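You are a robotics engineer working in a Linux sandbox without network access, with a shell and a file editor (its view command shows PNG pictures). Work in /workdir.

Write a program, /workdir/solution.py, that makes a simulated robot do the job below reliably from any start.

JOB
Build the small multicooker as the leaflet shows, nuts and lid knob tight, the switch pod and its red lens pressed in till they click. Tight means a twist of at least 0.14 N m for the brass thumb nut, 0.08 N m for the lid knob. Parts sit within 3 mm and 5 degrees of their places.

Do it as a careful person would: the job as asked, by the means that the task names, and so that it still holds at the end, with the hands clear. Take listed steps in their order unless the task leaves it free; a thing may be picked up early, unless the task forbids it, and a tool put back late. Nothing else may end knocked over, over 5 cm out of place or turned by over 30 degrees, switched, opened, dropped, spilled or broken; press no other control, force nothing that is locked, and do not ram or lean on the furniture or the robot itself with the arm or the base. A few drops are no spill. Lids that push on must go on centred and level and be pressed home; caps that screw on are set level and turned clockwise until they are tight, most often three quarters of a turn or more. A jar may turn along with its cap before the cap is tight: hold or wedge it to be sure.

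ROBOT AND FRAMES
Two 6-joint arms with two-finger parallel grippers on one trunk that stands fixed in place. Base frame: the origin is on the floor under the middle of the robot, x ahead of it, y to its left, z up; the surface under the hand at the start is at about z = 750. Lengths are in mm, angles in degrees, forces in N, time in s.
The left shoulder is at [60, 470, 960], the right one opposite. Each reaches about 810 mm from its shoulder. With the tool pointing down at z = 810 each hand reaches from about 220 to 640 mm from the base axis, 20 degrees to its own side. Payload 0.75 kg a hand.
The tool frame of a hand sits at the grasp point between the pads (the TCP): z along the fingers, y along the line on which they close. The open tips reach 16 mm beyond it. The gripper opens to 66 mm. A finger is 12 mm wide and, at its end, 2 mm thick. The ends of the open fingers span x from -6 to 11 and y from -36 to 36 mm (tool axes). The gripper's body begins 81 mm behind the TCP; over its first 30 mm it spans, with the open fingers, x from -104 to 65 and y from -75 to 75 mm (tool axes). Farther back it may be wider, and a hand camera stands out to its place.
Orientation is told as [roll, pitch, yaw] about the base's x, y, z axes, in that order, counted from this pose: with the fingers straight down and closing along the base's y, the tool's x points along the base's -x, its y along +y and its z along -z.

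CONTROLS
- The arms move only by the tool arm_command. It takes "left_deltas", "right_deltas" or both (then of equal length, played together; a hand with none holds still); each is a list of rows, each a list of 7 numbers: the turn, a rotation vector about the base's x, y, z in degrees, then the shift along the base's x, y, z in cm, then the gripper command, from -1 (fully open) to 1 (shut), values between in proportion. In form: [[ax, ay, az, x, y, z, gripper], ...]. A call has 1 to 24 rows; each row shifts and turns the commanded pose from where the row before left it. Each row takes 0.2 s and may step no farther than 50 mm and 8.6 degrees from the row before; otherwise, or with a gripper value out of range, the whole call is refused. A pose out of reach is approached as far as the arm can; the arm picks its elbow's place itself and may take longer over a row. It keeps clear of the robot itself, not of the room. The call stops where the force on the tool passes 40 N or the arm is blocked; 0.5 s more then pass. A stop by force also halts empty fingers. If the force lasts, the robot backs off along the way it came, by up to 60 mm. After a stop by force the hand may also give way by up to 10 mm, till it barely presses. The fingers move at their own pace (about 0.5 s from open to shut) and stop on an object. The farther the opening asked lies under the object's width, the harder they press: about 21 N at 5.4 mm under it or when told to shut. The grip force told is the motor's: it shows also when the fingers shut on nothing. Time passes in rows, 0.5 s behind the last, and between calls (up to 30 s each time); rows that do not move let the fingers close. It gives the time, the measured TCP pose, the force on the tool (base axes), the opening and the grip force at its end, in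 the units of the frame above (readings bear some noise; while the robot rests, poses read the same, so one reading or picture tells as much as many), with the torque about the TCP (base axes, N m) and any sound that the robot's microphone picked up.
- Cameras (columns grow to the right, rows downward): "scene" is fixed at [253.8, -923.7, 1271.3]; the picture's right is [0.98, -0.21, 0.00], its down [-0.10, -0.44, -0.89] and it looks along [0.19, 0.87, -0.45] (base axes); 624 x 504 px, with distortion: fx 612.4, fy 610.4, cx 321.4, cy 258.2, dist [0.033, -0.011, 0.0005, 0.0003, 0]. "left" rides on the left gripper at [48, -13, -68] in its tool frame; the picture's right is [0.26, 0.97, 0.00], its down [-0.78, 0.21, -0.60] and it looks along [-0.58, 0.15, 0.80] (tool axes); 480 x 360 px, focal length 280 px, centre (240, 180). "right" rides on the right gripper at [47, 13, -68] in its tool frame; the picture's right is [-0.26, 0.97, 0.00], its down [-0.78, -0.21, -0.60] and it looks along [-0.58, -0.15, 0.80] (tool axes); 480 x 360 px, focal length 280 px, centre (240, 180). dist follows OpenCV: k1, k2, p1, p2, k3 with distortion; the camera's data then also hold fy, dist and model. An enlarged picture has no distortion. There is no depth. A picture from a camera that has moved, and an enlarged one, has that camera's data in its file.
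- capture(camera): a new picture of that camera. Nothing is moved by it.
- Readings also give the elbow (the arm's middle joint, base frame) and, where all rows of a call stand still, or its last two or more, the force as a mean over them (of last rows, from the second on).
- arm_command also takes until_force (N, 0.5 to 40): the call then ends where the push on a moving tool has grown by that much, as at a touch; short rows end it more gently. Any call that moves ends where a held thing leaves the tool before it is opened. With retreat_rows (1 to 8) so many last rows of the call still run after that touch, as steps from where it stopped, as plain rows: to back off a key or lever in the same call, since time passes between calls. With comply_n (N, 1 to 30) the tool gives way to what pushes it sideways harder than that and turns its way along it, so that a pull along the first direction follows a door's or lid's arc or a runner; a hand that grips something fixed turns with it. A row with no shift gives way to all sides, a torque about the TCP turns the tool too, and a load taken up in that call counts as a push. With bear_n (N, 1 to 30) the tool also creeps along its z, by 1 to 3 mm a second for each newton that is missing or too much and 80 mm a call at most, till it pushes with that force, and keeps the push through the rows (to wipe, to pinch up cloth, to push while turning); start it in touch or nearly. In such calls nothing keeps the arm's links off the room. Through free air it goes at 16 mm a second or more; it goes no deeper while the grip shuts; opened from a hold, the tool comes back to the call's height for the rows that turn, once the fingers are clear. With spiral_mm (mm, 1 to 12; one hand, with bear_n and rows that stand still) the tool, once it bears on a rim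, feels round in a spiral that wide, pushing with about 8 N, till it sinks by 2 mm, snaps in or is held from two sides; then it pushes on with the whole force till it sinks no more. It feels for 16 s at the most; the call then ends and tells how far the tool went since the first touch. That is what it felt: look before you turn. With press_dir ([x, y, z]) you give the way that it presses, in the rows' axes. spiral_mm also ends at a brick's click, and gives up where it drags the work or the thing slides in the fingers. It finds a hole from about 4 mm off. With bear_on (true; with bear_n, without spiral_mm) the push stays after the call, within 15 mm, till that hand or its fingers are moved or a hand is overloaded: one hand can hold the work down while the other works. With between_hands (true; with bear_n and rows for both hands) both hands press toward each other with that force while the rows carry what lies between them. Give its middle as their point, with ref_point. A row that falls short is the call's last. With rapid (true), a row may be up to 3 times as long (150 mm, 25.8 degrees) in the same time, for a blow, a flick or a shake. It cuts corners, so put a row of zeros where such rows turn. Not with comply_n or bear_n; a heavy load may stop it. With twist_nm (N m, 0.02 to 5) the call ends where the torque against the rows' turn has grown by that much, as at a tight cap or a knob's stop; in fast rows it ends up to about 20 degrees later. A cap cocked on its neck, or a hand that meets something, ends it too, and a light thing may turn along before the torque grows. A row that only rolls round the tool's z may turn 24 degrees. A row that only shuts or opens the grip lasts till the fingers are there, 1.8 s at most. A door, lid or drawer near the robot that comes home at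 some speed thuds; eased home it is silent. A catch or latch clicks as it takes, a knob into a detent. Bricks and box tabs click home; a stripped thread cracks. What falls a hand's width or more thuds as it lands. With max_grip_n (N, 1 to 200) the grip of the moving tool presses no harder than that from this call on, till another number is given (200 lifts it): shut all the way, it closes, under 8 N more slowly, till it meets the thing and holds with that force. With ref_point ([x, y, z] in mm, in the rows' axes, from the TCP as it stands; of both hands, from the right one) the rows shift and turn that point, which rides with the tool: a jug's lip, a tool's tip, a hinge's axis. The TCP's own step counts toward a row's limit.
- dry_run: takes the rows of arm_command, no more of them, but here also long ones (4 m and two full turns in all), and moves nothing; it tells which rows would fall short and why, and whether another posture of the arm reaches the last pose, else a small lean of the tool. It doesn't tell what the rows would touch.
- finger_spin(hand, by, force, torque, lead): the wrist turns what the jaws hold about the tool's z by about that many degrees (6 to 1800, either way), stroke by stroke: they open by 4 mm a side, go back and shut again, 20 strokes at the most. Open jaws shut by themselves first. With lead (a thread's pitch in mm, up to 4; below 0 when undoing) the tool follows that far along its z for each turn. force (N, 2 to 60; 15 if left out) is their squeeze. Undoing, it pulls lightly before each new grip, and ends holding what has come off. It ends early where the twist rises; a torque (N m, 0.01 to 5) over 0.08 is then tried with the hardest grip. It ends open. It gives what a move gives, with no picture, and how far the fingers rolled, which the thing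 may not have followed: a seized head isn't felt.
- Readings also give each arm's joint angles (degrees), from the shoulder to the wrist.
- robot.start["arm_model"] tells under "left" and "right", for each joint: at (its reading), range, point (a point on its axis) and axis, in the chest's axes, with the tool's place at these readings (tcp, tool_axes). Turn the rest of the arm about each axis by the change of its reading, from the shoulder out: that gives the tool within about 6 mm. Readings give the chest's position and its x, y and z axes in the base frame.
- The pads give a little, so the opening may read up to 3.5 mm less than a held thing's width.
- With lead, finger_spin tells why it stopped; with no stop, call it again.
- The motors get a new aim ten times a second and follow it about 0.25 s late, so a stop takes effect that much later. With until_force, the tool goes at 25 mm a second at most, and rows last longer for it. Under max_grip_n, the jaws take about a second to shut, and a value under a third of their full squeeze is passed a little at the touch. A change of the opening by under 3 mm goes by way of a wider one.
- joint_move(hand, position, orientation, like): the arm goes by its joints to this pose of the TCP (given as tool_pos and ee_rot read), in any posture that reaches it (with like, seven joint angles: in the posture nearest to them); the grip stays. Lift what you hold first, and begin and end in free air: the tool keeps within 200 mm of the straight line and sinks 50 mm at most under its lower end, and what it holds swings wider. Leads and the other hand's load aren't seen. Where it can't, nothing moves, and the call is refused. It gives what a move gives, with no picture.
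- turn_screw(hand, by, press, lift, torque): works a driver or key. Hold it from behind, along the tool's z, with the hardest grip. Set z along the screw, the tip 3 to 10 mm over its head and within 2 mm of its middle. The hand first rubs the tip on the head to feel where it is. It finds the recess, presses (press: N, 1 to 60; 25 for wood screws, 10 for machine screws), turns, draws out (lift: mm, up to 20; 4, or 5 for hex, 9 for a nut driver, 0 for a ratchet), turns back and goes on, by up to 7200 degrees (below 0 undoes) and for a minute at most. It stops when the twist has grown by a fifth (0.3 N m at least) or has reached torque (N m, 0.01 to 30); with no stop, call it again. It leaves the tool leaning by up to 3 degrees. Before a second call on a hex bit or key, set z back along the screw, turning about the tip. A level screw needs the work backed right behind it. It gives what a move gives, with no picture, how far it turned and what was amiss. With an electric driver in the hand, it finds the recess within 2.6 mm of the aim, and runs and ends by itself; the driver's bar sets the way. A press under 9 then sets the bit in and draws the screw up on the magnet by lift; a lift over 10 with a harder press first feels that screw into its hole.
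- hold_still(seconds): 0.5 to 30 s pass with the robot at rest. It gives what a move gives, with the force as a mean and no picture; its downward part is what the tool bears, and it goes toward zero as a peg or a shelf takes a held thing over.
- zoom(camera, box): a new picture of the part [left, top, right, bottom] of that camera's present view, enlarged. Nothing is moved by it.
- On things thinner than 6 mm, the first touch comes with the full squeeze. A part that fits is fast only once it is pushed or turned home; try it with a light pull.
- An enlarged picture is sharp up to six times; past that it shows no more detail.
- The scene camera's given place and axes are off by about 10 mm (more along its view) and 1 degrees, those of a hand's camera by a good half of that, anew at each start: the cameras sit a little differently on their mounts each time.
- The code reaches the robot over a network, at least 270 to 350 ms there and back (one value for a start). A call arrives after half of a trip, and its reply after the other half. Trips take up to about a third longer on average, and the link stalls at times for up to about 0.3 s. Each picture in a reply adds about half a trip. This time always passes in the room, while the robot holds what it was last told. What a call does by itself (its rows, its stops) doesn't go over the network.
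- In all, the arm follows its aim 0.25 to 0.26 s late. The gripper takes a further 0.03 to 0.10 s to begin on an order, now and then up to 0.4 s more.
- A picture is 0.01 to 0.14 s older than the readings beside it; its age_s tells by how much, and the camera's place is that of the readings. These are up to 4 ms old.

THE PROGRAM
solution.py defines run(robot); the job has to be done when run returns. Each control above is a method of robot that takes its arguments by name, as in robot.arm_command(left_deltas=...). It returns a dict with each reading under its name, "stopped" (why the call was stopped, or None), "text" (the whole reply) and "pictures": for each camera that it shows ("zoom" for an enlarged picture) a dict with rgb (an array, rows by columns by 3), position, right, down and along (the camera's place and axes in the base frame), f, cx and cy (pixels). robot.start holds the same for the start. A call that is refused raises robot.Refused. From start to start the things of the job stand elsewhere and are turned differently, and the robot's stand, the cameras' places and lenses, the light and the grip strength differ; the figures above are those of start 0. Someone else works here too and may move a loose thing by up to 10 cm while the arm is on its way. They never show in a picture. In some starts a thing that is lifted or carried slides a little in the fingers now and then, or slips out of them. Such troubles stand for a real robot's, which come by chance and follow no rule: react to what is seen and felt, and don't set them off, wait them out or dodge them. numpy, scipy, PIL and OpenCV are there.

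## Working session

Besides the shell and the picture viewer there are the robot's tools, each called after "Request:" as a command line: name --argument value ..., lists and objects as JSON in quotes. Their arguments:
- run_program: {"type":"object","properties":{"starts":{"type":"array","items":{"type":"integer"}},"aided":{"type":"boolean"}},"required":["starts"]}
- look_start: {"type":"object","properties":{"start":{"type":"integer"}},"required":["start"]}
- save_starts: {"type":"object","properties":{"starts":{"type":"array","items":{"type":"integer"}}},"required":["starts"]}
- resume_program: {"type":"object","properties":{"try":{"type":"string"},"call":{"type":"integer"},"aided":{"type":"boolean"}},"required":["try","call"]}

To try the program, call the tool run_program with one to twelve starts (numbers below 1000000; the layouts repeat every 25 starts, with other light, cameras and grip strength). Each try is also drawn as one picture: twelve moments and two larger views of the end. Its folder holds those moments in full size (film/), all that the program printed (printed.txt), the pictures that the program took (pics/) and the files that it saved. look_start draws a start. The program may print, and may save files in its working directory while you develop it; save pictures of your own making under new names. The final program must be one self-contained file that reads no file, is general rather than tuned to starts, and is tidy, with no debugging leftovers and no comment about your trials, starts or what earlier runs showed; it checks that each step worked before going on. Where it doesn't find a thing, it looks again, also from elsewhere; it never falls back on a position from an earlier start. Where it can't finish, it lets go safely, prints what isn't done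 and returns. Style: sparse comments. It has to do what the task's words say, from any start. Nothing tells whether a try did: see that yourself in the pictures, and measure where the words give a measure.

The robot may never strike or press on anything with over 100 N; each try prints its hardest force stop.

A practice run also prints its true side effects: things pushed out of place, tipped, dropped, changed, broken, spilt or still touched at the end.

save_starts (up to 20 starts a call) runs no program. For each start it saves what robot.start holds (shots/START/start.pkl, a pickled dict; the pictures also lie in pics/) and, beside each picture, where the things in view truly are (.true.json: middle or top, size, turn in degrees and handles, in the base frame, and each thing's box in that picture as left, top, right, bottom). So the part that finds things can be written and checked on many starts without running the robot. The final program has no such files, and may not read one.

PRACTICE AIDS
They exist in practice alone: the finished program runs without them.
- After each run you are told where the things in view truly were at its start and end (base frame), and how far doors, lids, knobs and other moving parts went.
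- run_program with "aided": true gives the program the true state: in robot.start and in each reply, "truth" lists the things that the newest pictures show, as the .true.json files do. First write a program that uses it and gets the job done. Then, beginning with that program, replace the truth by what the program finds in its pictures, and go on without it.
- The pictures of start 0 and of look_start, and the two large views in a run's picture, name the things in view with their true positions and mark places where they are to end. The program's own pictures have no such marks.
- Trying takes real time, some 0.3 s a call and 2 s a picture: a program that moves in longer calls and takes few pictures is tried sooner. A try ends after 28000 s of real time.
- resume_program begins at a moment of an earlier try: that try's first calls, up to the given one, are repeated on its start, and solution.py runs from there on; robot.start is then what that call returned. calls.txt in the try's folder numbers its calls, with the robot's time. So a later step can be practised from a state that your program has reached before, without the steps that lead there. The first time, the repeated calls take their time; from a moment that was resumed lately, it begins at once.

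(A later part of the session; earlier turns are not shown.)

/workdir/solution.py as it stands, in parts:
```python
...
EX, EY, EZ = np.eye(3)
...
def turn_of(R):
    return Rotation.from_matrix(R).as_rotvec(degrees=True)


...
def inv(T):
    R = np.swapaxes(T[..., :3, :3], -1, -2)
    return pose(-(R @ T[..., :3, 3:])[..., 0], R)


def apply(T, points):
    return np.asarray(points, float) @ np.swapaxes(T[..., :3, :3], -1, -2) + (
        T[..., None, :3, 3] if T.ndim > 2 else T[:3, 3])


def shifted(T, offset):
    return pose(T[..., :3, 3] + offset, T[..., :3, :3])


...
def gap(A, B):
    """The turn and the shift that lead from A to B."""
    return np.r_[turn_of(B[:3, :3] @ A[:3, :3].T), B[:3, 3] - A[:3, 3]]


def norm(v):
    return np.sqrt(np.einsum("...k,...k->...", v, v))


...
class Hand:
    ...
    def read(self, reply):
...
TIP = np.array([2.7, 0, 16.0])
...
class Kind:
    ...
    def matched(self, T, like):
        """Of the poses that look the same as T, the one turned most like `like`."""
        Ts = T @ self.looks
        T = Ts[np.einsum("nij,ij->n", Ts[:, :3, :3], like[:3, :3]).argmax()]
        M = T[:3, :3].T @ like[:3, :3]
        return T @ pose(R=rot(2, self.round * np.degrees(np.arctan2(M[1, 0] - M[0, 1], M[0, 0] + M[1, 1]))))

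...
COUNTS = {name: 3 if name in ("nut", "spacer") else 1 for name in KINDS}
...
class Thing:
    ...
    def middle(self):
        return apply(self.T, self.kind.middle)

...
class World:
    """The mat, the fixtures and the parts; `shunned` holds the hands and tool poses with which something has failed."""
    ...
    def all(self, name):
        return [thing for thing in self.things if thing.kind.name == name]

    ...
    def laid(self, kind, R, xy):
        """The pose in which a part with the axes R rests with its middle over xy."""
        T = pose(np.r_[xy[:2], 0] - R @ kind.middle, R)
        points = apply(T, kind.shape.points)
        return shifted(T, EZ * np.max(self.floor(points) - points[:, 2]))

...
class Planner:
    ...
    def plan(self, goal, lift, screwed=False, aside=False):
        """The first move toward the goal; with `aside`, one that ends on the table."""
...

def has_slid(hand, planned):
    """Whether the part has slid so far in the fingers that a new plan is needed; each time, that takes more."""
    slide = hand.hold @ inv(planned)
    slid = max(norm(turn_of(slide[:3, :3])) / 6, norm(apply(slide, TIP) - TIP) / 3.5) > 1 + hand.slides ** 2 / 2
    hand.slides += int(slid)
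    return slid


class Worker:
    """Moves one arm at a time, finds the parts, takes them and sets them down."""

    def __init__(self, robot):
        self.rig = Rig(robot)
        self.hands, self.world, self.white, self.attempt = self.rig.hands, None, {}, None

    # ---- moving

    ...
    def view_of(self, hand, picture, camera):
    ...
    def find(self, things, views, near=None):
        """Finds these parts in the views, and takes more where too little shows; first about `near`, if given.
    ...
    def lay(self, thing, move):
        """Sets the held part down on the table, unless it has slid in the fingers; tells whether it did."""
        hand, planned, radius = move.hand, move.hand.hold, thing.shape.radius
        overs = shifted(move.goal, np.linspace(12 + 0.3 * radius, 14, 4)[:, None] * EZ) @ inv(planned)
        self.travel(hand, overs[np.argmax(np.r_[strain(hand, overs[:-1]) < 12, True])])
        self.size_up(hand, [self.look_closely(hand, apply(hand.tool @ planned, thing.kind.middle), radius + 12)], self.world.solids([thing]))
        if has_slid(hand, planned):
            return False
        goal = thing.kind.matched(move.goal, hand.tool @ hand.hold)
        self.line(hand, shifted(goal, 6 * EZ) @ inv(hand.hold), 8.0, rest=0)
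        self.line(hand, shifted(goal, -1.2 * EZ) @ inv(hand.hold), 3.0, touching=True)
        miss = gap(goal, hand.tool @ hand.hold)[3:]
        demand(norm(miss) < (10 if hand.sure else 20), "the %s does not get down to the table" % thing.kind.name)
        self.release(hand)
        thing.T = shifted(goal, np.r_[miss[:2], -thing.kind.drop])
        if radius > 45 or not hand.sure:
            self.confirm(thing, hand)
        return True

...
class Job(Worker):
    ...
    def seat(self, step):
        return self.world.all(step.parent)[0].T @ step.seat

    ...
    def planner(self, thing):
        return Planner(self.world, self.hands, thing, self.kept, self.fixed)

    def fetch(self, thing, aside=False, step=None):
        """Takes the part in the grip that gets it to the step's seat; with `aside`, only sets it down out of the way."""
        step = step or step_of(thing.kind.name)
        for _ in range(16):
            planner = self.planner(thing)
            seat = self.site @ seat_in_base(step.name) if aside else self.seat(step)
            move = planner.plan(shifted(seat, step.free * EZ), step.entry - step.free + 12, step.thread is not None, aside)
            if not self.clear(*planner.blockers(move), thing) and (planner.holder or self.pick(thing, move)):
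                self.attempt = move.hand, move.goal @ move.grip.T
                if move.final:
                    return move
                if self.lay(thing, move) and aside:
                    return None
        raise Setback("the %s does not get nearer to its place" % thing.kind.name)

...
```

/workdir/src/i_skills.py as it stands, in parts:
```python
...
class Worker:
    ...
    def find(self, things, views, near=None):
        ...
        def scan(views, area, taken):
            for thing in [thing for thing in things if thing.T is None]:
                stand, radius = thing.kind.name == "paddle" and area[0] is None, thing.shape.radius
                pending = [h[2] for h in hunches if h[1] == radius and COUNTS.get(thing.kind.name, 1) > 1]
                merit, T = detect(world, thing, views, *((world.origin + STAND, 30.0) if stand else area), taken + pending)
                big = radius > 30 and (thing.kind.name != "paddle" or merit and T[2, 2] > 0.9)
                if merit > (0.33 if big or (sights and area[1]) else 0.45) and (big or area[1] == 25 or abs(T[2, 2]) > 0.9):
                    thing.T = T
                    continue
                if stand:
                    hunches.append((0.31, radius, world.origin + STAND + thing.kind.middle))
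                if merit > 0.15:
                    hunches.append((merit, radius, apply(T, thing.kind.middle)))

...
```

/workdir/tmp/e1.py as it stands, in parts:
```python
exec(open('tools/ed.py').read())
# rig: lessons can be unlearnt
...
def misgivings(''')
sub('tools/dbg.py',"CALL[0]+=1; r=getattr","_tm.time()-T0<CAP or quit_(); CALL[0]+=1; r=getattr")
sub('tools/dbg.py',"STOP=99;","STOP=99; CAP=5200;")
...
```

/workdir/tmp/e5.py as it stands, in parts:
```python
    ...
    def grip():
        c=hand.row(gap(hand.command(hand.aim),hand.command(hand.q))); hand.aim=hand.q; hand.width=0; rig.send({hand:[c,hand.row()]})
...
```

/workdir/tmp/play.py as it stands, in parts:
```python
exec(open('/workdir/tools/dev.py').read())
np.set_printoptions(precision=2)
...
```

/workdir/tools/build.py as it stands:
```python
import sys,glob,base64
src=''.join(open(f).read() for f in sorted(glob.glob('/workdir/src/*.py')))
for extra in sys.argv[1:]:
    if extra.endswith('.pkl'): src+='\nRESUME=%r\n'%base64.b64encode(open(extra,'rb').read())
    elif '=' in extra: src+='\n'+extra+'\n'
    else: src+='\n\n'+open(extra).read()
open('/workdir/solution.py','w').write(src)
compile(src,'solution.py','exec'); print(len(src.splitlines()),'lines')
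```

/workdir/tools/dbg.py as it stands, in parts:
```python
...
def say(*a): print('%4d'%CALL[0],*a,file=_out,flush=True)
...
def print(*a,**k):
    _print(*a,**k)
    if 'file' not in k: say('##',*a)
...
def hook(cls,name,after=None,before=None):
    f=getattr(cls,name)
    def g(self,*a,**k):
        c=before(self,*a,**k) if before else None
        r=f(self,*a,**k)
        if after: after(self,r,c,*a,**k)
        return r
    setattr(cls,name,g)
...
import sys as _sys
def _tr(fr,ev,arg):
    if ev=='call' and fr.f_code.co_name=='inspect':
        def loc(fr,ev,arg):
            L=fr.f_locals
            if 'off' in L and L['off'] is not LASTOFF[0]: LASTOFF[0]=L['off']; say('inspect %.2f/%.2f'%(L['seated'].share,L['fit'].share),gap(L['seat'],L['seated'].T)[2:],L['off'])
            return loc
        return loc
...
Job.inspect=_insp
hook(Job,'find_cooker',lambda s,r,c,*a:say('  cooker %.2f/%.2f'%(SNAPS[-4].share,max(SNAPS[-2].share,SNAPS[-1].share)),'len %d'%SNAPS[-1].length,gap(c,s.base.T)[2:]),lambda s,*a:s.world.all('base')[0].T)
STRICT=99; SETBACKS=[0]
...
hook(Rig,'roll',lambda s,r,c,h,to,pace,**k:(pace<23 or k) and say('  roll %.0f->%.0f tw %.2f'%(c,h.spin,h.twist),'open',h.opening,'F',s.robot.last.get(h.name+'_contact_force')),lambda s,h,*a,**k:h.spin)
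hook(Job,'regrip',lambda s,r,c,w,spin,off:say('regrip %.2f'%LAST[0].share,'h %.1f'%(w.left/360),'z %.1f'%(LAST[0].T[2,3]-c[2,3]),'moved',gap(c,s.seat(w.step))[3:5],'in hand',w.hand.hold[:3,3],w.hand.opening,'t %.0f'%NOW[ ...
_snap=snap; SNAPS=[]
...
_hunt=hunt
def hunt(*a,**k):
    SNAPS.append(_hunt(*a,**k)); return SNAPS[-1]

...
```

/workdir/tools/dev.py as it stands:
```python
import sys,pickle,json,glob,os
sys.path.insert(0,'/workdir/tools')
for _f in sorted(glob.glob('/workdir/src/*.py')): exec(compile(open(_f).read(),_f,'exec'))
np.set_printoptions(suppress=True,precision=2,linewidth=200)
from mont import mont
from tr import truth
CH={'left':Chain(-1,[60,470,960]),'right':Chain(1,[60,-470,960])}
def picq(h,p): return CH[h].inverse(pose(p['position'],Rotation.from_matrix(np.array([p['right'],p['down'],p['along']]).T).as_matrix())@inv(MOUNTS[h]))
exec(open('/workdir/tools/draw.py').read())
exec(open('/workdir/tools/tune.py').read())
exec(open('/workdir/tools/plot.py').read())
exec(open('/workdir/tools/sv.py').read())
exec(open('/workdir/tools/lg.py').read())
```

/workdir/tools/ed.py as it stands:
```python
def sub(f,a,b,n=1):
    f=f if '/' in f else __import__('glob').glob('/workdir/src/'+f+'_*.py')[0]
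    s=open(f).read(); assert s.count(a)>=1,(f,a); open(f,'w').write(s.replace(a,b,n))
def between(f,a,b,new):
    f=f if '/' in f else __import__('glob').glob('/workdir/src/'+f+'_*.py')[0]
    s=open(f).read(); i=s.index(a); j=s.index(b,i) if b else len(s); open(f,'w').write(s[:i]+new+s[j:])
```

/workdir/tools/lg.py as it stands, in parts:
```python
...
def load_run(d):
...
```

```bash
cd /workdir; python - <<'E'
exec(open('tools/ed.py').read())
sub('i',"if h[1] == radius and COUNTS.get(thing.kind.name, 1) > 1]","if h[1] == radius and h[0] > 0.3]")
between('i','def has_slid(','class Worker','''def has_slid(hand, planned):
    """Whether the part has slid so far in the fingers that a new plan is needed; the hand keeps count."""
    slide = hand.hold @ inv(planned)
    slid = norm(turn_of(slide[:3, :3])) > 6 or norm(apply(slide, TIP) - TIP) > 3.5
    hand.slides += int(slid)
    return slid


''')
sub('i','''        """Sets the held part down on the table, unless it has slid in the fingers; tells whether it did."""
''','''        """Sets the held part down on the table, unless it has slid in the fingers; tells whether it did.

        A part that keeps sliding is set down as it hangs.
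        """
''')
sub('i','''        if has_slid(hand, planned):
            return False
        goal = thing.kind.matched(move.goal, hand.tool @ hand.hold)
''','''        goal = thing.kind.matched(move.goal, hand.tool @ hand.hold)
        if has_slid(hand, planned):
            if hand.slides < 3:
                return False
            goal, hand.sure = self.world.laid(thing.kind, (hand.tool @ hand.hold)[:3, :3], apply(goal, thing.kind.middle)), False
''')
sub('j','''            move = planner.plan(shifted(seat, step.free * EZ), step.entry - step.free + 12, step.thread is not None, aside)
''','''            try:
                move = planner.plan(shifted(seat, step.free * EZ), step.entry - step.free + 12, step.thread is not None, aside)
            except Impasse:
                if planner.holder:
                    planner.holder.hold, planner.holder.slides = inv(planner.holder.grip.T), 3
                raise
''')
between('tools/dbg.py','def _tr(fr,ev,arg):',"hook(Job,'find_cooker'","hook(Job,'inspect',lambda s,r,c,st,t,h:say('inspect',r,'%.2f'%HUNTS[-1].share,gap(t.kind.matched(s.seat(st),HUNTS[-1].T),HUNTS[-1].T),gap(HUNTS[-1].T,t.kind.matched(t.T,HUNTS[-1].T))))\nHUNTS=[]\n")
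sub('tools/dbg.py',"SNAPS.append(_hunt(*a,**k)); return","SNAPS.append(_hunt(*a,**k)); HUNTS.append(SNAPS[-1]); return")
sub('tools/dbg.py',"'regrip %.2f'%LAST[0].share","'regrip %.2f'%SNAPS[-1].share"); sub('tools/dbg.py',"LAST[0].T[2,3]","SNAPS[-1].T[2,3]")
E
cat > tmp/undef.py <<'E'
import ast,builtins,symtable,sys
src=open('/workdir/solution.py').read(); t=symtable.symtable(src,'s','exec'); top={s.get_name() for s in t.get_symbols() if s.is_assigned() or s.is_imported()}
def walk(t):
    for s in t.get_symbols():
        if s.is_global() and s.is_referenced() and s.get_name() not in top and not hasattr(builtins,s.get_name()): print('undefined',t.get_name(),s.get_name())
        if t.get_type()=='function' and s.is_local() and not s.is_referenced() and not s.is_parameter() and s.get_name()[0] not in '_.' and not any(s.get_name() in [x.get_name() for x in c.get_symbols()] for c in t.get_children()): print('unused',t.get_name(),s.get_name())
    for c in t.get_children(): walk(c)
walk(t)
import re
for n in top|set(re.findall(r'def (\w+)',src)):
    if len(re.findall(r'\b%s\b'%n,src))<2: print('never used',n)
E
python tools/build.py; python tmp/undef.py; cat > tmp/t_find.py <<'E'
exec(open('/workdir/tools/dev.py').read())
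for r in sys.argv[1:]:
    L,S=load_run(r); ks=sorted(L); V=[view_of(L[c]) for c in ks]
    class F(Worker):
        def __init__(s): s.world=World(S['origin']); s.k=14
        def look_at(s,p,d,a): print('  look at',p,d); return None,EZ
        def look(s,h): s.k+=1; return V[s.k-1]
        def look_closely(s,*a): return s.look(0)
    f=F()
    try: f.find(f.world.things,V[:14]); print(r,'ok',[t.middle.round() for t in f.world.all('nut')])
    except IndexError: print(r,'out of views')
E
timeout 300 python tmp/t_find.py 049_start21; python tools/build.py tools/dbg.py CAP=6300 STRICT=25
```

```text
2697 lines
unused fit_grid phase
unused begin cost
unused likeness r
unused likeness g
unused likeness b
unused field strength
unused support angle
unused track marks
unused __init__ model
unused __init__ chest
unused send first
unused grips free
unused best_views points
unused stances downhill
unused stances tilt
unused search settled
unused detect points
unused climb bent
unused blockers centres
unused genexpr z
unused choose_site tools
unused slide whole
unused slide g
unused wiggle sway
never used on_plane
never used QUARTERS
never used EX
  look at [250.08 -57.66 771.62] 190
049_start21 ok [array([ 277., -177.,  771.]), array([248., -51., 760.]), array([386.,  53., 771.])]
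2850 lines
```

```bash
cd /workdir && ls && wc -l solution.py && tail -5 solution.py && df -h . | tail -1 && free -m
```

```text
pics
runs
shots
solution.py
src
start0
tmp
tools
trace.txt
2850 solution.py
hook(Job,'gauge',lambda s,r,c,*a:say('  gauge',r))

CAP=6300

STRICT=25
/dev/vda        252G  2.0G   80G   3% /
               total        used        free      shared  buff/cache   available
Mem:            3984         326        3594          13         284        3658
Swap:              0           0           0
```

Request:
run_program --starts '[24,101,103,104,105,106,107,108,109,110,111,120]'

```text
start 24: the program ran to its end; ended at 2141 s after 1087 calls; force stops 0; side effects: rc pod is still touched; picture: runs/050_start24/film.png
truly, at the start (base frame, mm): ceramic spacer middle [259.0, 69.0, 757.0], turned -149.0 degrees; ceramic spacer middle [287.0, 32.0, 769.0], turned -22.0 degrees; ceramic spacer middle [242.0, 15.0, 757.0], turned 18.0 degrees; coil spring middle [253.0, -54.0, 758.0], turned -62.0 degrees; heating plate middle [326.0, 318.0, 769.0], turned -6.0 degrees; round thermostat middle [249.0, 204.0, 761.0], turned -80.0 degrees; cooker shell middle [548.0, 198.0, 806.0], turned 119.0 degrees; small black pot middle [540.0, -275.0, 800.0], turned -90.0 degrees; steel lid middle [313.0, -416.0, 782.0], turned 91.0 degrees; drip cup middle [659.0, -267.0, 768.0], turned -151.0 degrees; paddle holder middle [626.0, -387.0, 785.0], turned -52.0 degrees; rice paddle middle [593.0, -71.0, 829.0], turned -90.0 degrees; brass thumb nut middle [376.0, -212.0, 771.0], turned -66.0 degrees; brass thumb nut middle [494.0, -404.0, 771.0], turned 150.0 degrees; brass thumb nut middle [475.0, -458.0, 771.0], turned -155.0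 degrees; switch pod middle [696.0, -368.0, 773.0], turned 132.0 degrees
truly, at the end (base frame, mm): heating plate middle [395.0, -130.0, 803.0], turned -101.0 degrees; cooker shell middle [384.0, -126.0, 826.0], turned -100.0 degrees; small black pot middle [540.0, -275.0, 800.0], turned -90.0 degrees; steel lid middle [313.0, -416.0, 782.0], turned 91.0 degrees; drip cup middle [659.0, -267.0, 768.0], turned -151.0 degrees; paddle holder middle [626.0, -387.0, 785.0], turned -52.0 degrees; rice paddle middle [594.0, -71.0, 829.0], turned -90.0 degrees; brass thumb nut middle [361.0, -65.0, 810.0], turned 136.0 degrees; switch pod middle [93.0, -61.0, 155.0], turned -109.0 degrees; pilot lens middle [275.0, -107.0, 784.0], turned -73.0 degrees; lid knob middle [254.0, -197.0, 762.0], turned -127.0 degrees
Setback: the thermostat cannot be found
Setback: the shell has slid in the fingers
Setback: the shell has slid in the fingers
Setback: the shell has slid in the fingers
Setback: the shell has slid in the fingers
Setback: the lens does not click
Setback: the cooker is not where it was
Setback: the lens has slid in the fingers
Setback: the lens does not click
Setback: the lens cannot be found
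Setback: the lens cannot be found
Setback: the lens cannot be found
Not done: the lens cannot be found
done 11 calls 1087 t=2141 cpu=115 wall=4112

start 101: the program ran to its end; ended at 989 s after 567 calls; force stops 0; side effects: none; picture: runs/050_start101/film.png
truly, at the start (base frame, mm): ceramic spacer middle [293.0, -115.0, 757.0], turned 77.0 degrees; ceramic spacer middle [298.0, 87.0, 757.0], turned -76.0 degrees; ceramic spacer middle [418.0, 103.0, 769.0], turned -144.0 degrees; coil spring middle [299.0, 162.0, 761.0], turned 85.0 degrees; heating plate middle [457.0, 385.0, 769.0], turned -115.0 degrees; round thermostat middle [496.0, 135.0, 774.0], turned 164.0 degrees; cooker shell middle [649.0, 217.0, 806.0], turned 94.0 degrees; small black pot middle [590.0, -225.0, 800.0], turned -90.0 degrees; steel lid middle [410.0, -397.0, 782.0], turned 14.0 degrees; drip cup middle [719.0, -365.0, 768.0], turned -57.0 degrees; paddle holder middle [652.0, -449.0, 785.0], turned -15.0 degrees; rice paddle middle [643.0, -21.0, 829.0], turned -90.0 degrees; brass thumb nut middle [344.0, 104.0, 771.0], turned -52.0 degrees; brass thumb nut middle [327.0, 18.0, 771.0], turned 28.0 degrees; brass thumb nut middle [545.0, -403.0, 771.0], turned -168.0 degrees; switch pod middle [698.0, -121.0, 773.0], turned 89.0 degrees
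truly, at the end (base frame, mm): ceramic spacer middle [375.0, 47.0, 789.0], turned 154.0 degrees; ceramic spacer middle [409.0, -62.0, 789.0], turned -17.0 degrees; heating plate middle [437.0, 7.0, 803.0], turned -72.0 degrees; round thermostat middle [496.0, 135.0, 774.0], turned 164.0 degrees; cooker shell middle [649.0, 217.0, 806.0], turned 94.0 degrees; small black pot middle [590.0, -225.0, 800.0], turned -90.0 degrees; steel lid middle [410.0, -397.0, 782.0], turned 14.0 degrees; drip cup middle [526.0, -340.0, 780.0], turned -150.0 degrees; paddle holder middle [652.0, -449.0, 785.0], turned -15.0 degrees; rice paddle middle [643.0, -21.0, 829.0], turned -90.0 degrees; brass thumb nut middle [410.0, -62.0, 810.0], turned 84.0 degrees; brass thumb nut middle [375.0, 47.0, 810.0], turned 28.0 degrees; brass thumb nut middle [545.0, -403.0, 771.0], turned -168.0 degrees; switch pod middle [698.0, -121.0, 773.0], turned 89.0 degrees; pilot lens middle [288.0, -329.0, 760.0], turned 82.0 degrees; lid knob middle [434.0, -237.0, 774.0], turned -81.0 degrees
Setback: the cooker is not where it was
Setback: no hand can take the nut to its place
Setback: no hand can take the nut to its place
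Setback: no hand can take the nut to its place
Setback: no hand can take the nut to its place
Setback: no hand can take the nut to its place
Setback: no hand can take the nut to its place
Setback: no hand can take the nut to its place
Setback: no hand can take the nut to its place
Setback: no hand can take the nut to its place
Setback: no hand can take the nut to its place
Setback: no hand can take the nut to its place
Setback: no hand can take the nut to its place
Setback: no hand can take the nut to its place
Setback: no hand can take the nut to its place
Not done: no hand can take the nut to its place
done 7 calls 567 t=989 cpu=74 wall=2296

start 103: the program ran to its end; ended at 1761 s after 976 calls; force stops 0; side effects: none; picture: runs/050_start103/film.png
truly, at the start (base frame, mm): ceramic spacer middle [586.0, 153.0, 769.0], turned 160.0 degrees; ceramic spacer middle [261.0, 159.0, 757.0], turned 101.0 degrees; ceramic spacer middle [350.0, 273.0, 769.0], turned 32.0 degrees; coil spring middle [243.0, 268.0, 758.0], turned -110.0 degrees; heating plate middle [323.0, 394.0, 769.0], turned -69.0 degrees; round thermostat middle [650.0, 148.0, 762.0], turned 7.0 degrees; cooker shell middle [526.0, 322.0, 806.0], turned -99.0 degrees; small black pot middle [588.0, -204.0, 800.0], turned -80.0 degrees; steel lid middle [355.0, -325.0, 782.0], turned -90.0 degrees; drip cup middle [432.0, -180.0, 780.0], turned -164.0 degrees; paddle holder middle [567.0, -48.0, 785.0], turned 175.0 degrees; rice paddle middle [593.0, 29.0, 829.0], turned -90.0 degrees; brass thumb nut middle [257.0, 8.0, 759.0], turned 165.0 degrees; brass thumb nut middle [245.0, -167.0, 760.0], turned 82.0 degrees; brass thumb nut middle [346.0, -199.0, 771.0],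 turned 57.0 degrees; switch pod middle [609.0, -425.0, 781.0], turned 90.0 degrees
truly, at the end (base frame, mm): cooker shell middle [385.0, 104.0, 826.0], turned -93.0 degrees; small black pot middle [384.0, 101.0, 848.0], turned -29.0 degrees; steel lid middle [384.0, 101.0, 900.0], turned -8.0 degrees; paddle holder middle [379.0, 0.0, 837.0], turned -94.0 degrees; rice paddle middle [379.0, -1.0, 886.0], turned 173.0 degrees; switch pod middle [273.0, 107.0, 797.0], turned -92.0 degrees; pilot lens middle [277.0, 107.0, 825.0], turned -86.0 degrees; lid knob middle [384.0, 101.0, 925.0], turned -155.0 degrees
Setback: the nut is upside down
Setback: the fingers missed the nut
Setback: the shell has slid in the fingers
Setback: the cup has slid in the fingers
Setback: the cup has slid in the fingers
Setback: the cup has slid in the fingers
Setback: the fingers do not get round the paddle
done 18 calls 976 t=1761 cpu=88 wall=3841

start 104: the program ran to its end; ended at 1488 s after 809 calls; force stops 0; side effects: none; picture: runs/050_start104/film.png
truly, at the start (base frame, mm): ceramic spacer middle [345.0, -34.0, 769.0], turned -107.0 degrees; ceramic spacer middle [255.0, 99.0, 769.0], turned 63.0 degrees; ceramic spacer middle [577.0, -148.0, 769.0], turned 171.0 degrees; coil spring middle [368.0, 79.0, 770.0], turned 167.0 degrees; heating plate middle [293.0, 260.0, 769.0], turned -65.0 degrees; round thermostat middle [362.0, 20.0, 774.0], turned -57.0 degrees; cooker shell middle [527.0, 162.0, 806.0], turned -79.0 degrees; small black pot middle [475.0, -353.0, 800.0], turned -79.0 degrees; steel lid middle [293.0, -565.0, 782.0], turned 65.0 degrees; drip cup middle [613.0, -239.0, 768.0], turned 65.0 degrees; paddle holder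 middle [631.0, -432.0, 773.0], turned -22.0 degrees; rice paddle middle [543.0, -171.0, 829.0], turned -90.0 degrees; brass thumb nut middle [421.0, -501.0, 771.0], turned 149.0 degrees; brass thumb nut middle [208.0, -403.0, 759.0], turned -128.0 degrees; brass thumb nut middle [314.0, -291.0, 771.0], turned 180.0 degrees; switch pod middle [632.0, -538.0, 773.0], turned 170.0 degrees
truly, at the end (base frame, mm): cooker shell middle [343.0, -172.0, 826.0], turned -91.0 degrees; small black pot middle [344.0, -172.0, 848.0], turned -69.0 degrees; steel lid middle [343.0, -173.0, 900.0], turned 145.0 degrees; drip cup middle [344.0, -71.0, 832.0], turned -91.0 degrees; paddle holder middle [341.0, -277.0, 837.0], turned 89.0 degrees; rice paddle middle [339.0, -276.0, 885.0], turned 179.0 degrees; switch pod middle [231.0, -172.0, 797.0], turned -91.0 degrees; pilot lens middle [235.0, -172.0, 825.0], turned 124.0 degrees; lid knob middle [343.0, -173.0, 925.0], turned -2.0 degrees; cooker base middle [322.0, -174.0, 785.0], turned -91.0 degrees; cooker kit board middle [400.0, -170.0, 769.0], turned -90.0 degrees
Setback: the paddle is not on its seat
done 18 calls 809 t=1488 cpu=93 wall=3515

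start 105: the program ran to its end; ended at 813 s after 446 calls; force stops 0; side effects: none; picture: runs/050_start105/film.png
truly, at the start (base frame, mm): ceramic spacer middle [434.0, 323.0, 769.0], turned 23.0 degrees; ceramic spacer middle [331.0, 131.0, 769.0], turned -147.0 degrees; ceramic spacer middle [578.0, 194.0, 769.0], turned 45.0 degrees; coil spring middle [503.0, 206.0, 770.0], turned -47.0 degrees; heating plate middle [398.0, 430.0, 769.0], turned -90.0 degrees; round thermostat middle [697.0, 198.0, 762.0], turned 122.0 degrees; cooker shell middle [637.0, 359.0, 806.0], turned 83.0 degrees; small black pot middle [590.0, -125.0, 800.0], turned -90.0 degrees; steel lid middle [408.0, -373.0, 781.0], turned 95.0 degrees; drip cup middle [711.0, -344.0, 768.0], turned 8.0 degrees; paddle holder middle [408.0, -207.0, 785.0], turned 67.0 degrees; rice paddle middle [643.0, 79.0, 829.0], turned -90.0 degrees; brass thumb nut middle [294.0, -97.0, 759.0], turned 126.0 degrees; brass thumb nut middle [482.0, -171.0, 771.0], turned 47.0 degrees; brass thumb nut middle [540.0, -247.0, 771.0], turned -16.0 degrees; switch pod middle [617.0, -410.0, 773.0], turned -141.0 degrees
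truly, at the end (base frame, mm): ceramic spacer middle [524.0, 13.0, 789.0], turned -139.0 degrees; ceramic spacer middle [496.0, 124.0, 789.0], turned 75.0 degrees; ceramic spacer middle [414.0, 44.0, 789.0], turned -90.0 degrees; coil spring middle [479.0, 61.0, 790.0], turned -91.0 degrees; heating plate middle [465.0, 58.0, 803.0], turned 104.0 degrees; round thermostat middle [697.0, 198.0, 762.0], turned 122.0 degrees; cooker shell middle [637.0, 359.0, 806.0], turned 83.0 degrees; small black pot middle [590.0, -125.0, 800.0], turned -90.0 degrees; steel lid middle [408.0, -373.0, 781.0], turned 95.0 degrees; drip cup middle [711.0, -344.0, 768.0], turned 8.0 degrees; paddle holder middle [408.0, -207.0, 785.0], turned 67.0 degrees; rice paddle middle [643.0, 79.0, 829.0], turned -90.0 degrees; brass thumb nut middle [294.0, -97.0, 759.0], turned 126.0 degrees; brass thumb nut middle [414.0, 44.0, 813.0], turned 166.0 degrees; brass thumb nut middle [540.0, -247.0, 771.0], turned -16.0 degrees; switch pod middle [617.0, -410.0, 773.0], turned -141.0 degrees
Setback: stopped in row 14 (left hand): the held thing left the tool; the commanded pose is now the measured one
Setback: stopped in row 19 (left hand): the arm was blocked (hand on something outside); the commanded pose is now the measured one
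Setback: the cooker is not where it was
Setback: something is in the way of the left hand
Setback: something is in the way of the left hand
Setback: something is in the way of the left hand
Setback: something is in the way of the left hand
Setback: something is in the way of the left hand
Setback: something is in the way of the left hand
Setback: something is in the way of the left hand
Setback: something is in the way of the left hand
Setback: something is in the way of the left hand
Setback: something is in the way of the left hand
Setback: something is in the way of the left hand
Setback: something is in the way of the left hand
Not done: something is in the way of the left hand
done 5 calls 446 t=812 cpu=43 wall=1602

start 106: the program ran to its end; ended at 1562 s after 851 calls; force stops 0; side effects: none; picture: runs/050_start106/film.png
truly, at the start (base frame, mm): ceramic spacer middle [206.0, 71.0, 757.0], turned -167.0 degrees; ceramic spacer middle [452.0, 66.0, 769.0], turned 102.0 degrees; ceramic spacer middle [504.0, -73.0, 769.0], turned -71.0 degrees; coil spring middle [411.0, 50.0, 770.0], turned 14.0 degrees; heating plate middle [263.0, 295.0, 769.0], turned -178.0 degrees; round thermostat middle [244.0, 113.0, 774.0], turned 106.0 degrees; cooker shell middle [509.0, 201.0, 806.0], turned -169.0 degrees; small black pot middle [453.0, -319.0, 800.0], turned -98.0 degrees; steel lid middle [312.0, -530.0, 780.0], turned -165.0 degrees; drip cup middle [319.0, -216.0, 780.0], turned -38.0 degrees; paddle holder middle [609.0, -470.0, 773.0], turned 136.0 degrees; rice paddle middle [543.0, -71.0, 829.0], turned -90.0 degrees; brass thumb nut middle [346.0, -313.0, 771.0], turned 60.0 degrees; brass thumb nut middle [222.0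, -314.0, 771.0], turned -72.0 degrees; brass thumb nut middle [489.0, -533.0, 760.0], turned -1.0 degrees; switch pod middle [606.0, -311.0, 779.0], turned 0.0 degrees
truly, at the end (base frame, mm): cooker shell middle [340.0, -89.0, 826.0], turned -97.0 degrees; small black pot middle [341.0, -91.0, 848.0], turned -60.0 degrees; steel lid middle [340.0, -92.0, 900.0], turned -101.0 degrees; paddle holder middle [328.0, -193.0, 837.0], turned -97.0 degrees; rice paddle middle [328.0, -190.0, 885.0], turned 173.0 degrees; switch pod middle [229.0, -78.0, 797.0], turned -97.0 degrees; pilot lens middle [232.0, -79.0, 825.0], turned 92.0 degrees; lid knob middle [340.0, -92.0, 925.0], turned -28.0 degrees
Setback: the fingers do not get round the nut
Setback: the fingers do not get round the paddle
done 18 calls 851 t=1562 cpu=77 wall=3594

start 107: the program ran to its end; ended at 1633 s after 746 calls; force stops 0; side effects: none; picture: runs/050_start107/film.png
truly, at the start (base frame, mm): ceramic spacer middle [250.0, 291.0, 757.0], turned -32.0 degrees; ceramic spacer middle [614.0, 57.0, 769.0], turned 59.0 degrees; ceramic spacer middle [651.0, 37.0, 757.0], turned -139.0 degrees; coil spring middle [626.0, -58.0, 770.0], turned -92.0 degrees; heating plate middle [370.0, 265.0, 769.0], turned 140.0 degrees; round thermostat middle [387.0, 64.0, 774.0], turned 83.0 degrees; cooker shell middle [587.0, 226.0, 806.0], turned 96.0 degrees; small black pot middle [551.0, -259.0, 800.0], turned 87.0 degrees; steel lid middle [375.0, -523.0, 781.0], turned 137.0 degrees; drip cup middle [637.0, -533.0, 768.0], turned -177.0 degrees; paddle holder middle [524.0, -400.0, 785.0], turned -32.0 degrees; rice paddle middle [593.0, -71.0, 829.0], turned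 -90.0 degrees; brass thumb nut middle [446.0, -281.0, 771.0], turned -99.0 degrees; brass thumb nut middle [653.0, -316.0, 759.0], turned -94.0 degrees; brass thumb nut middle [250.0, -244.0, 760.0], turned -88.0 degrees; switch pod middle [615.0, -415.0, 785.0], turned -77.0 degrees
truly, at the end (base frame, mm): ceramic spacer middle [368.0, -156.0, 789.0], turned 29.0 degrees; ceramic spacer middle [466.0, -98.0, 789.0], turned -88.0 degrees; ceramic spacer middle [366.0, -43.0, 789.0], turned -108.0 degrees; coil spring middle [400.0, -99.0, 790.0], turned -109.0 degrees; heating plate middle [380.0, -3.0, 792.0], turned 45.0 degrees; round thermostat middle [387.0, 64.0, 774.0], turned 83.0 degrees; cooker shell middle [512.0, 292.0, 806.0], turned 0.0 degrees; small black pot middle [559.0, -230.0, 800.0], turned 87.0 degrees; steel lid middle [375.0, -523.0, 781.0], turned 137.0 degrees; drip cup middle [637.0, -533.0, 768.0], turned -177.0 degrees; paddle holder middle [524.0, -400.0, 785.0], turned -32.0 degrees; rice paddle middle [467.0, -427.0, 766.0], turned -150.0 degrees; brass thumb nut middle [446.0, -281.0, 771.0], turned -99.0 degrees; brass thumb nut middle [653.0, -316.0, 759.0], turned -94.0 degrees; brass thumb nut middle [250.0, -244.0, 760.0], turned -88.0 degrees; switch pod middle [615.0, -415.0, 785.0], turned -77.0 degrees
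Setback: the spacer cannot be found
Setback: stopped in row 20 (left hand): the held thing left the tool; the commanded pose is now the measured one
Setback: the plate cannot be found
Setback: the plate cannot be found
Setback: the plate cannot be found
Setback: the plate cannot be found
Not done: the plate cannot be found
done 4 calls 746 t=1633 cpu=165 wall=2604

start 108: the program ran to its end; ended at 2046 s after 950 calls; force stops 0; side effects: none; picture: runs/050_start108/film.png
truly, at the start (base frame, mm): ceramic spacer middle [307.0, -158.0, 757.0], turned -90.0 degrees; ceramic spacer middle [303.0, 39.0, 757.0], turned 28.0 degrees; ceramic spacer middle [307.0, -10.0, 757.0], turned 115.0 degrees; coil spring middle [653.0, -49.0, 770.0], turned -1.0 degrees; heating plate middle [361.0, 320.0, 769.0], turned 72.0 degrees; round thermostat middle [545.0, 99.0, 774.0], turned -27.0 degrees; cooker shell middle [621.0, 246.0, 806.0], turned -180.0 degrees; small black pot middle [644.0, -320.0, 800.0], turned -5.0 degrees; steel lid middle [375.0, -517.0, 782.0], turned 20.0 degrees; drip cup middle [518.0, -549.0, 780.0], turned -101.0 degrees; paddle holder middle [703.0, -480.0, 779.0], turned 114.0 degrees; rice paddle middle [643.0, -121.0, 829.0], turned -90.0 degrees; brass thumb nut middle [341.0, -93.0, 771.0], turned -17.0 degrees; brass thumb nut middle [573.0, -450.0, 771.0], turned 36.0 degrees; brass thumb nut middle [455.0, -377.0, 771.0], turned 47.0 degrees; switch pod middle [724.0, -196.0, 773.0], turned 24.0 degrees
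truly, at the end (base frame, mm): ceramic spacer middle [503.0, -191.0, 789.0], turned 50.0 degrees; ceramic spacer middle [389.0, -198.0, 789.0], turned 79.0 degrees; ceramic spacer middle [441.0, -95.0, 789.0], turned -152.0 degrees; heating plate middle [433.0, -169.0, 803.0], turned 123.0 degrees; round thermostat middle [445.0, -161.0, 798.0], turned -69.0 degrees; cooker shell middle [520.0, -420.0, 849.0], turned 66.0 degrees; small black pot middle [663.0, -299.0, 800.0], turned -7.0 degrees; steel lid middle [375.0, -517.0, 782.0], turned 20.0 degrees; drip cup middle [517.0, -550.0, 780.0], turned -95.0 degrees; paddle holder middle [704.0, -480.0, 779.0], turned 115.0 degrees; rice paddle middle [643.0, -121.0, 829.0], turned -90.0 degrees; brass thumb nut middle [440.0, -96.0, 810.0], turned -63.0 degrees; brass thumb nut middle [389.0, -198.0, 810.0], turned 21.0 degrees; brass thumb nut middle [504.0, -191.0, 810.0], turned 22.0 degrees; pilot lens middle [304.0, -88.0, 760.0], turned -2.0 degrees; lid knob middle [431.0, -389.0, 774.0], turned -175.0 degrees
Setback: the shell has slid in the fingers
Setback: the shell cannot be found
Setback: the shell cannot be found
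Setback: the shell cannot be found
Setback: the shell cannot be found
Not done: the shell cannot be found
done 9 calls 950 t=2046 cpu=179 wall=3955

start 109: the program ran to its end; ended at 1134 s after 624 calls; force stops 0; side effects: none; picture: runs/050_start109/film.png
truly, at the start (base frame, mm): ceramic spacer middle [513.0, 270.0, 769.0], turned -113.0 degrees; ceramic spacer middle [352.0, -9.0, 757.0], turned 27.0 degrees; ceramic spacer middle [360.0, -130.0, 757.0], turned 176.0 degrees; coil spring middle [341.0, 296.0, 758.0], turned -162.0 degrees; heating plate middle [423.0, 437.0, 769.0], turned 174.0 degrees; round thermostat middle [665.0, -34.0, 774.0], turned 18.0 degrees; cooker shell middle [702.0, 391.0, 806.0], turned -165.0 degrees; small black pot middle [657.0, -176.0, 800.0], turned -169.0 degrees; steel lid middle [459.0, -361.0, 782.0], turned -87.0 degrees; drip cup middle [645.0, -362.0, 780.0], turned 92.0 degrees; paddle holder middle [695.0, -408.0, 785.0], turned 12.0 degrees; rice paddle middle [693.0, 29.0, 829.0], turned -90.0 degrees; brass thumb nut middle [398.0, -231.0, 771.0], turned 43.0 degrees; brass thumb nut middle [347.0, -176.0, 759.0], turned 176.0 degrees; brass thumb nut middle [354.0, -232.0, 759.0], turned -62.0 degrees; switch pod middle [607.0, -448.0, 773.0], turned -75.0 degrees
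truly, at the end (base frame, mm): ceramic spacer middle [526.0, -205.0, 789.0], turned 60.0 degrees; heating plate middle [458.0, -178.0, 803.0], turned 119.0 degrees; round thermostat middle [469.0, -170.0, 798.0], turned 169.0 degrees; cooker shell middle [473.0, 391.0, 806.0], turned 29.0 degrees; small black pot middle [478.0, 86.0, 800.0], turned -160.0 degrees; steel lid middle [459.0, -361.0, 782.0], turned -87.0 degrees; drip cup middle [645.0, -362.0, 780.0], turned 92.0 degrees; paddle holder middle [695.0, -408.0, 785.0], turned 12.0 degrees; rice paddle middle [693.0, 29.0, 829.0], turned -90.0 degrees; brass thumb nut middle [526.0, -204.0, 810.0], turned -94.0 degrees; switch pod middle [607.0, -448.0, 773.0], turned -75.0 degrees; pilot lens middle [562.0, -433.0, 760.0], turned -166.0 degrees; lid knob middle [772.0, -315.0, 762.0], turned -99.0 degrees
Setback: the shell has slid in the fingers
Setback: the shell has slid in the fingers
Setback: there is no free way for the left arm
Setback: there is no free way for the left arm
Setback: there is no free way for the left arm
Setback: there is no free way for the left arm
Setback: there is no free way for the left arm
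Setback: there is no free way for the left arm
Setback: there is no free way for the left arm
Setback: there is no free way for the left arm
Setback: there is no free way for the left arm
Setback: there is no free way for the left arm
Setback: there is no free way for the left arm
Setback: there is no free way for the left arm
Not done: there is no free way for the left arm
done 9 calls 624 t=1134 cpu=84 wall=2596

start 110: the program ran to its end; ended at 1683 s after 961 calls; force stops 0; side effects: none; picture: runs/050_start110/film.png
truly, at the start (base frame, mm): ceramic spacer middle [302.0, 94.0, 757.0], turned 77.0 degrees; ceramic spacer middle [287.0, 308.0, 757.0], turned -180.0 degrees; ceramic spacer middle [544.0, 207.0, 769.0], turned -132.0 degrees; coil spring middle [480.0, 203.0, 770.0], turned -78.0 degrees; heating plate middle [460.0, 383.0, 769.0], turned 34.0 degrees; round thermostat middle [335.0, 199.0, 774.0], turned -64.0 degrees; cooker shell middle [652.0, 392.0, 806.0], turned -92.0 degrees; small black pot middle [638.0, -106.0, 800.0], turned 96.0 degrees; steel lid middle [379.0, -300.0, 782.0], turned -27.0 degrees; drip cup middle [435.0, -121.0, 780.0], turned 79.0 degrees; paddle holder middle [652.0, -332.0, 785.0], turned -131.0 degrees; rice paddle middle [643.0, 79.0, 829.0], turned -90.0 degrees; brass thumb nut middle [328.0, -39.0, 771.0], turned 147.0 degrees; brass thumb nut middle [532.0, -32.0, 771.0], turned 29.0 degrees; brass thumb nut middle [327.0, -172.0, 771.0], turned 75.0 degrees; switch pod middle [538.0, -324.0, 785.0], turned -67.0 degrees
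truly, at the end (base frame, mm): cooker shell middle [447.0, 156.0, 826.0], turned -72.0 degrees; small black pot middle [449.0, 152.0, 848.0], turned -16.0 degrees; steel lid middle [448.0, 153.0, 900.0], turned -94.0 degrees; paddle holder middle [480.0, 58.0, 837.0], turned 108.0 degrees; rice paddle middle [481.0, 60.0, 885.0], turned -161.0 degrees; switch pod middle [341.0, 118.0, 797.0], turned -71.0 degrees; pilot lens middle [345.0, 119.0, 825.0], turned -130.0 degrees; lid knob middle [448.0, 153.0, 925.0], turned -97.0 degrees
Setback: the spring has slid in the fingers
Setback: the spring has slid in the fingers
Setback: the fingers do not get round the holder
done 18 calls 961 t=1683 cpu=82 wall=3677

start 111: the program ran to its end; ended at 789 s after 402 calls; force stops 0; side effects: none; picture: runs/050_start111/film.png
truly, at the start (base frame, mm): ceramic spacer middle [236.0, -43.0, 769.0], turned -152.0 degrees; ceramic spacer middle [196.0, -128.0, 757.0], turned -80.0 degrees; ceramic spacer middle [375.0, -264.0, 769.0], turned 97.0 degrees; coil spring middle [207.0, -90.0, 758.0], turned -161.0 degrees; heating plate middle [281.0, 252.0, 769.0], turned -144.0 degrees; round thermostat middle [632.0, -116.0, 762.0], turned -145.0 degrees; cooker shell middle [519.0, 150.0, 806.0], turned -95.0 degrees; small black pot middle [490.0, -325.0, 800.0], turned -90.0 degrees; steel lid middle [305.0, -475.0, 782.0], turned -90.0 degrees; drip cup middle [472.0, -602.0, 762.0], turned 117.0 degrees; paddle holder middle [411.0, -439.0, 785.0], turned -173.0 degrees; rice paddle middle [543.0, -121.0, 829.0], turned -90.0 degrees; brass thumb nut middle [244.0, -265.0, 771.0], turned -41.0 degrees; brass thumb nut middle [291.0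, -6.0, 771.0], turned -97.0 degrees; brass thumb nut middle [489.0, -471.0, 771.0], turned 68.0 degrees; switch pod middle [616.0, -350.0, 773.0], turned 72.0 degrees
truly, at the end (base frame, mm): ceramic spacer middle [312.0, -92.0, 789.0], turned -31.0 degrees; ceramic spacer middle [196.0, -128.0, 757.0], turned -80.0 degrees; ceramic spacer middle [412.0, -150.0, 789.0], turned 128.0 degrees; coil spring middle [344.0, -149.0, 790.0], turned -117.0 degrees; heating plate middle [281.0, 252.0, 769.0], turned -144.0 degrees; cooker shell middle [519.0, 150.0, 806.0], turned -95.0 degrees; small black pot middle [490.0, -325.0, 800.0], turned -90.0 degrees; steel lid middle [305.0, -475.0, 782.0], turned -90.0 degrees; drip cup middle [472.0, -602.0, 762.0], turned 117.0 degrees; paddle holder middle [411.0, -439.0, 785.0], turned -173.0 degrees; rice paddle middle [543.0, -121.0, 829.0], turned -90.0 degrees; brass thumb nut middle [244.0, -265.0, 771.0], turned -41.0 degrees; brass thumb nut middle [291.0, -6.0, 771.0], turned -97.0 degrees; brass thumb nut middle [489.0, -471.0, 771.0], turned 68.0 degrees; switch pod middle [616.0, -350.0, 773.0], turned 72.0 degrees; pilot lens middle [236.0, -353.0, 772.0], turned 75.0 degrees
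Setback: the fingers missed the spacer
Setback: the fingers missed the spacer
Setback: the fingers missed the spacer
Setback: the fingers missed the spacer
Setback: the fingers missed the spacer
Setback: the fingers missed the spacer
Setback: the fingers missed the spacer
Setback: the fingers missed the spacer
Setback: the fingers missed the spacer
Setback: the fingers missed the spacer
Setback: the fingers missed the spacer
Setback: the fingers missed the spacer
Setback: the fingers missed the spacer
Setback: the fingers missed the spacer
Not done: the fingers missed the spacer
done 3 calls 402 t=788 cpu=82 wall=1354

start 120: the program ran to its end; ended at 1793 s after 975 calls; force stops 0; side effects: none; picture: runs/050_start120/film.png
truly, at the start (base frame, mm): ceramic spacer middle [278.0, 127.0, 769.0], turned 120.0 degrees; ceramic spacer middle [417.0, 18.0, 769.0], turned 76.0 degrees; ceramic spacer middle [272.0, -264.0, 769.0], turned 131.0 degrees; coil spring middle [542.0, 28.0, 770.0], turned -60.0 degrees; heating plate middle [335.0, 281.0, 769.0], turned -97.0 degrees; round thermostat middle [442.0, 74.0, 774.0], turned -12.0 degrees; cooker shell middle [551.0, 271.0, 806.0], turned 63.0 degrees; small black pot middle [540.0, -325.0, 800.0], turned -90.0 degrees; steel lid middle [355.0, -475.0, 782.0], turned -90.0 degrees; drip cup middle [655.0, -296.0, 768.0], turned 61.0 degrees; paddle holder middle [674.0, -526.0, 758.0], turned -16.0 degrees; rice paddle middle [593.0, -121.0, 829.0], turned -90.0 degrees; brass thumb nut middle [554.0, -55.0, 771.0], turned -179.0 degrees; brass thumb nut middle [485.0, -454.0, 771.0], turned 147.0 degrees; brass thumb nut middle [405.0, -375.0, 771.0], turned -85.0 degrees;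 switch pod middle [614.0, -589.0, 773.0], turned 86.0 degrees
truly, at the end (base frame, mm): cooker shell middle [387.0, -136.0, 826.0], turned -97.0 degrees; small black pot middle [387.0, -140.0, 848.0], turned -65.0 degrees; steel lid middle [387.0, -140.0, 900.0], turned -40.0 degrees; drip cup middle [400.0, -36.0, 832.0], turned 82.0 degrees; paddle holder middle [374.0, -240.0, 837.0], turned 83.0 degrees; rice paddle middle [363.0, -327.0, 766.0], turned -5.0 degrees; switch pod middle [277.0, -123.0, 797.0], turned -98.0 degrees; pilot lens middle [280.0, -124.0, 825.0], turned 73.0 degrees; lid knob middle [387.0, -140.0, 925.0], turned -174.0 degrees
Setback: the pod has slid in the fingers
Setback: the pod has slid in the fingers
Setback: the paddle does not go in
Setback: the paddle is not on its seat
Setback: no hand can take the paddle to its place
Setback: no hand can take the paddle to its place
Setback: no hand can take the paddle to its place
Setback: no hand can take the paddle to its place
Setback: no hand can take the paddle to its place
Setback: no hand can take the paddle to its place
Setback: no hand can take the paddle to its place
Setback: no hand can take the paddle to its place
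Setback: no hand can take the paddle to its place
Setback: no hand can take the paddle to its place
Setback: no hand can take the paddle to its place
Setback: no hand can take the paddle to its place
Not done: no hand can take the paddle to its place
done 17 calls 975 t=1792 cpu=93 wall=3955
```

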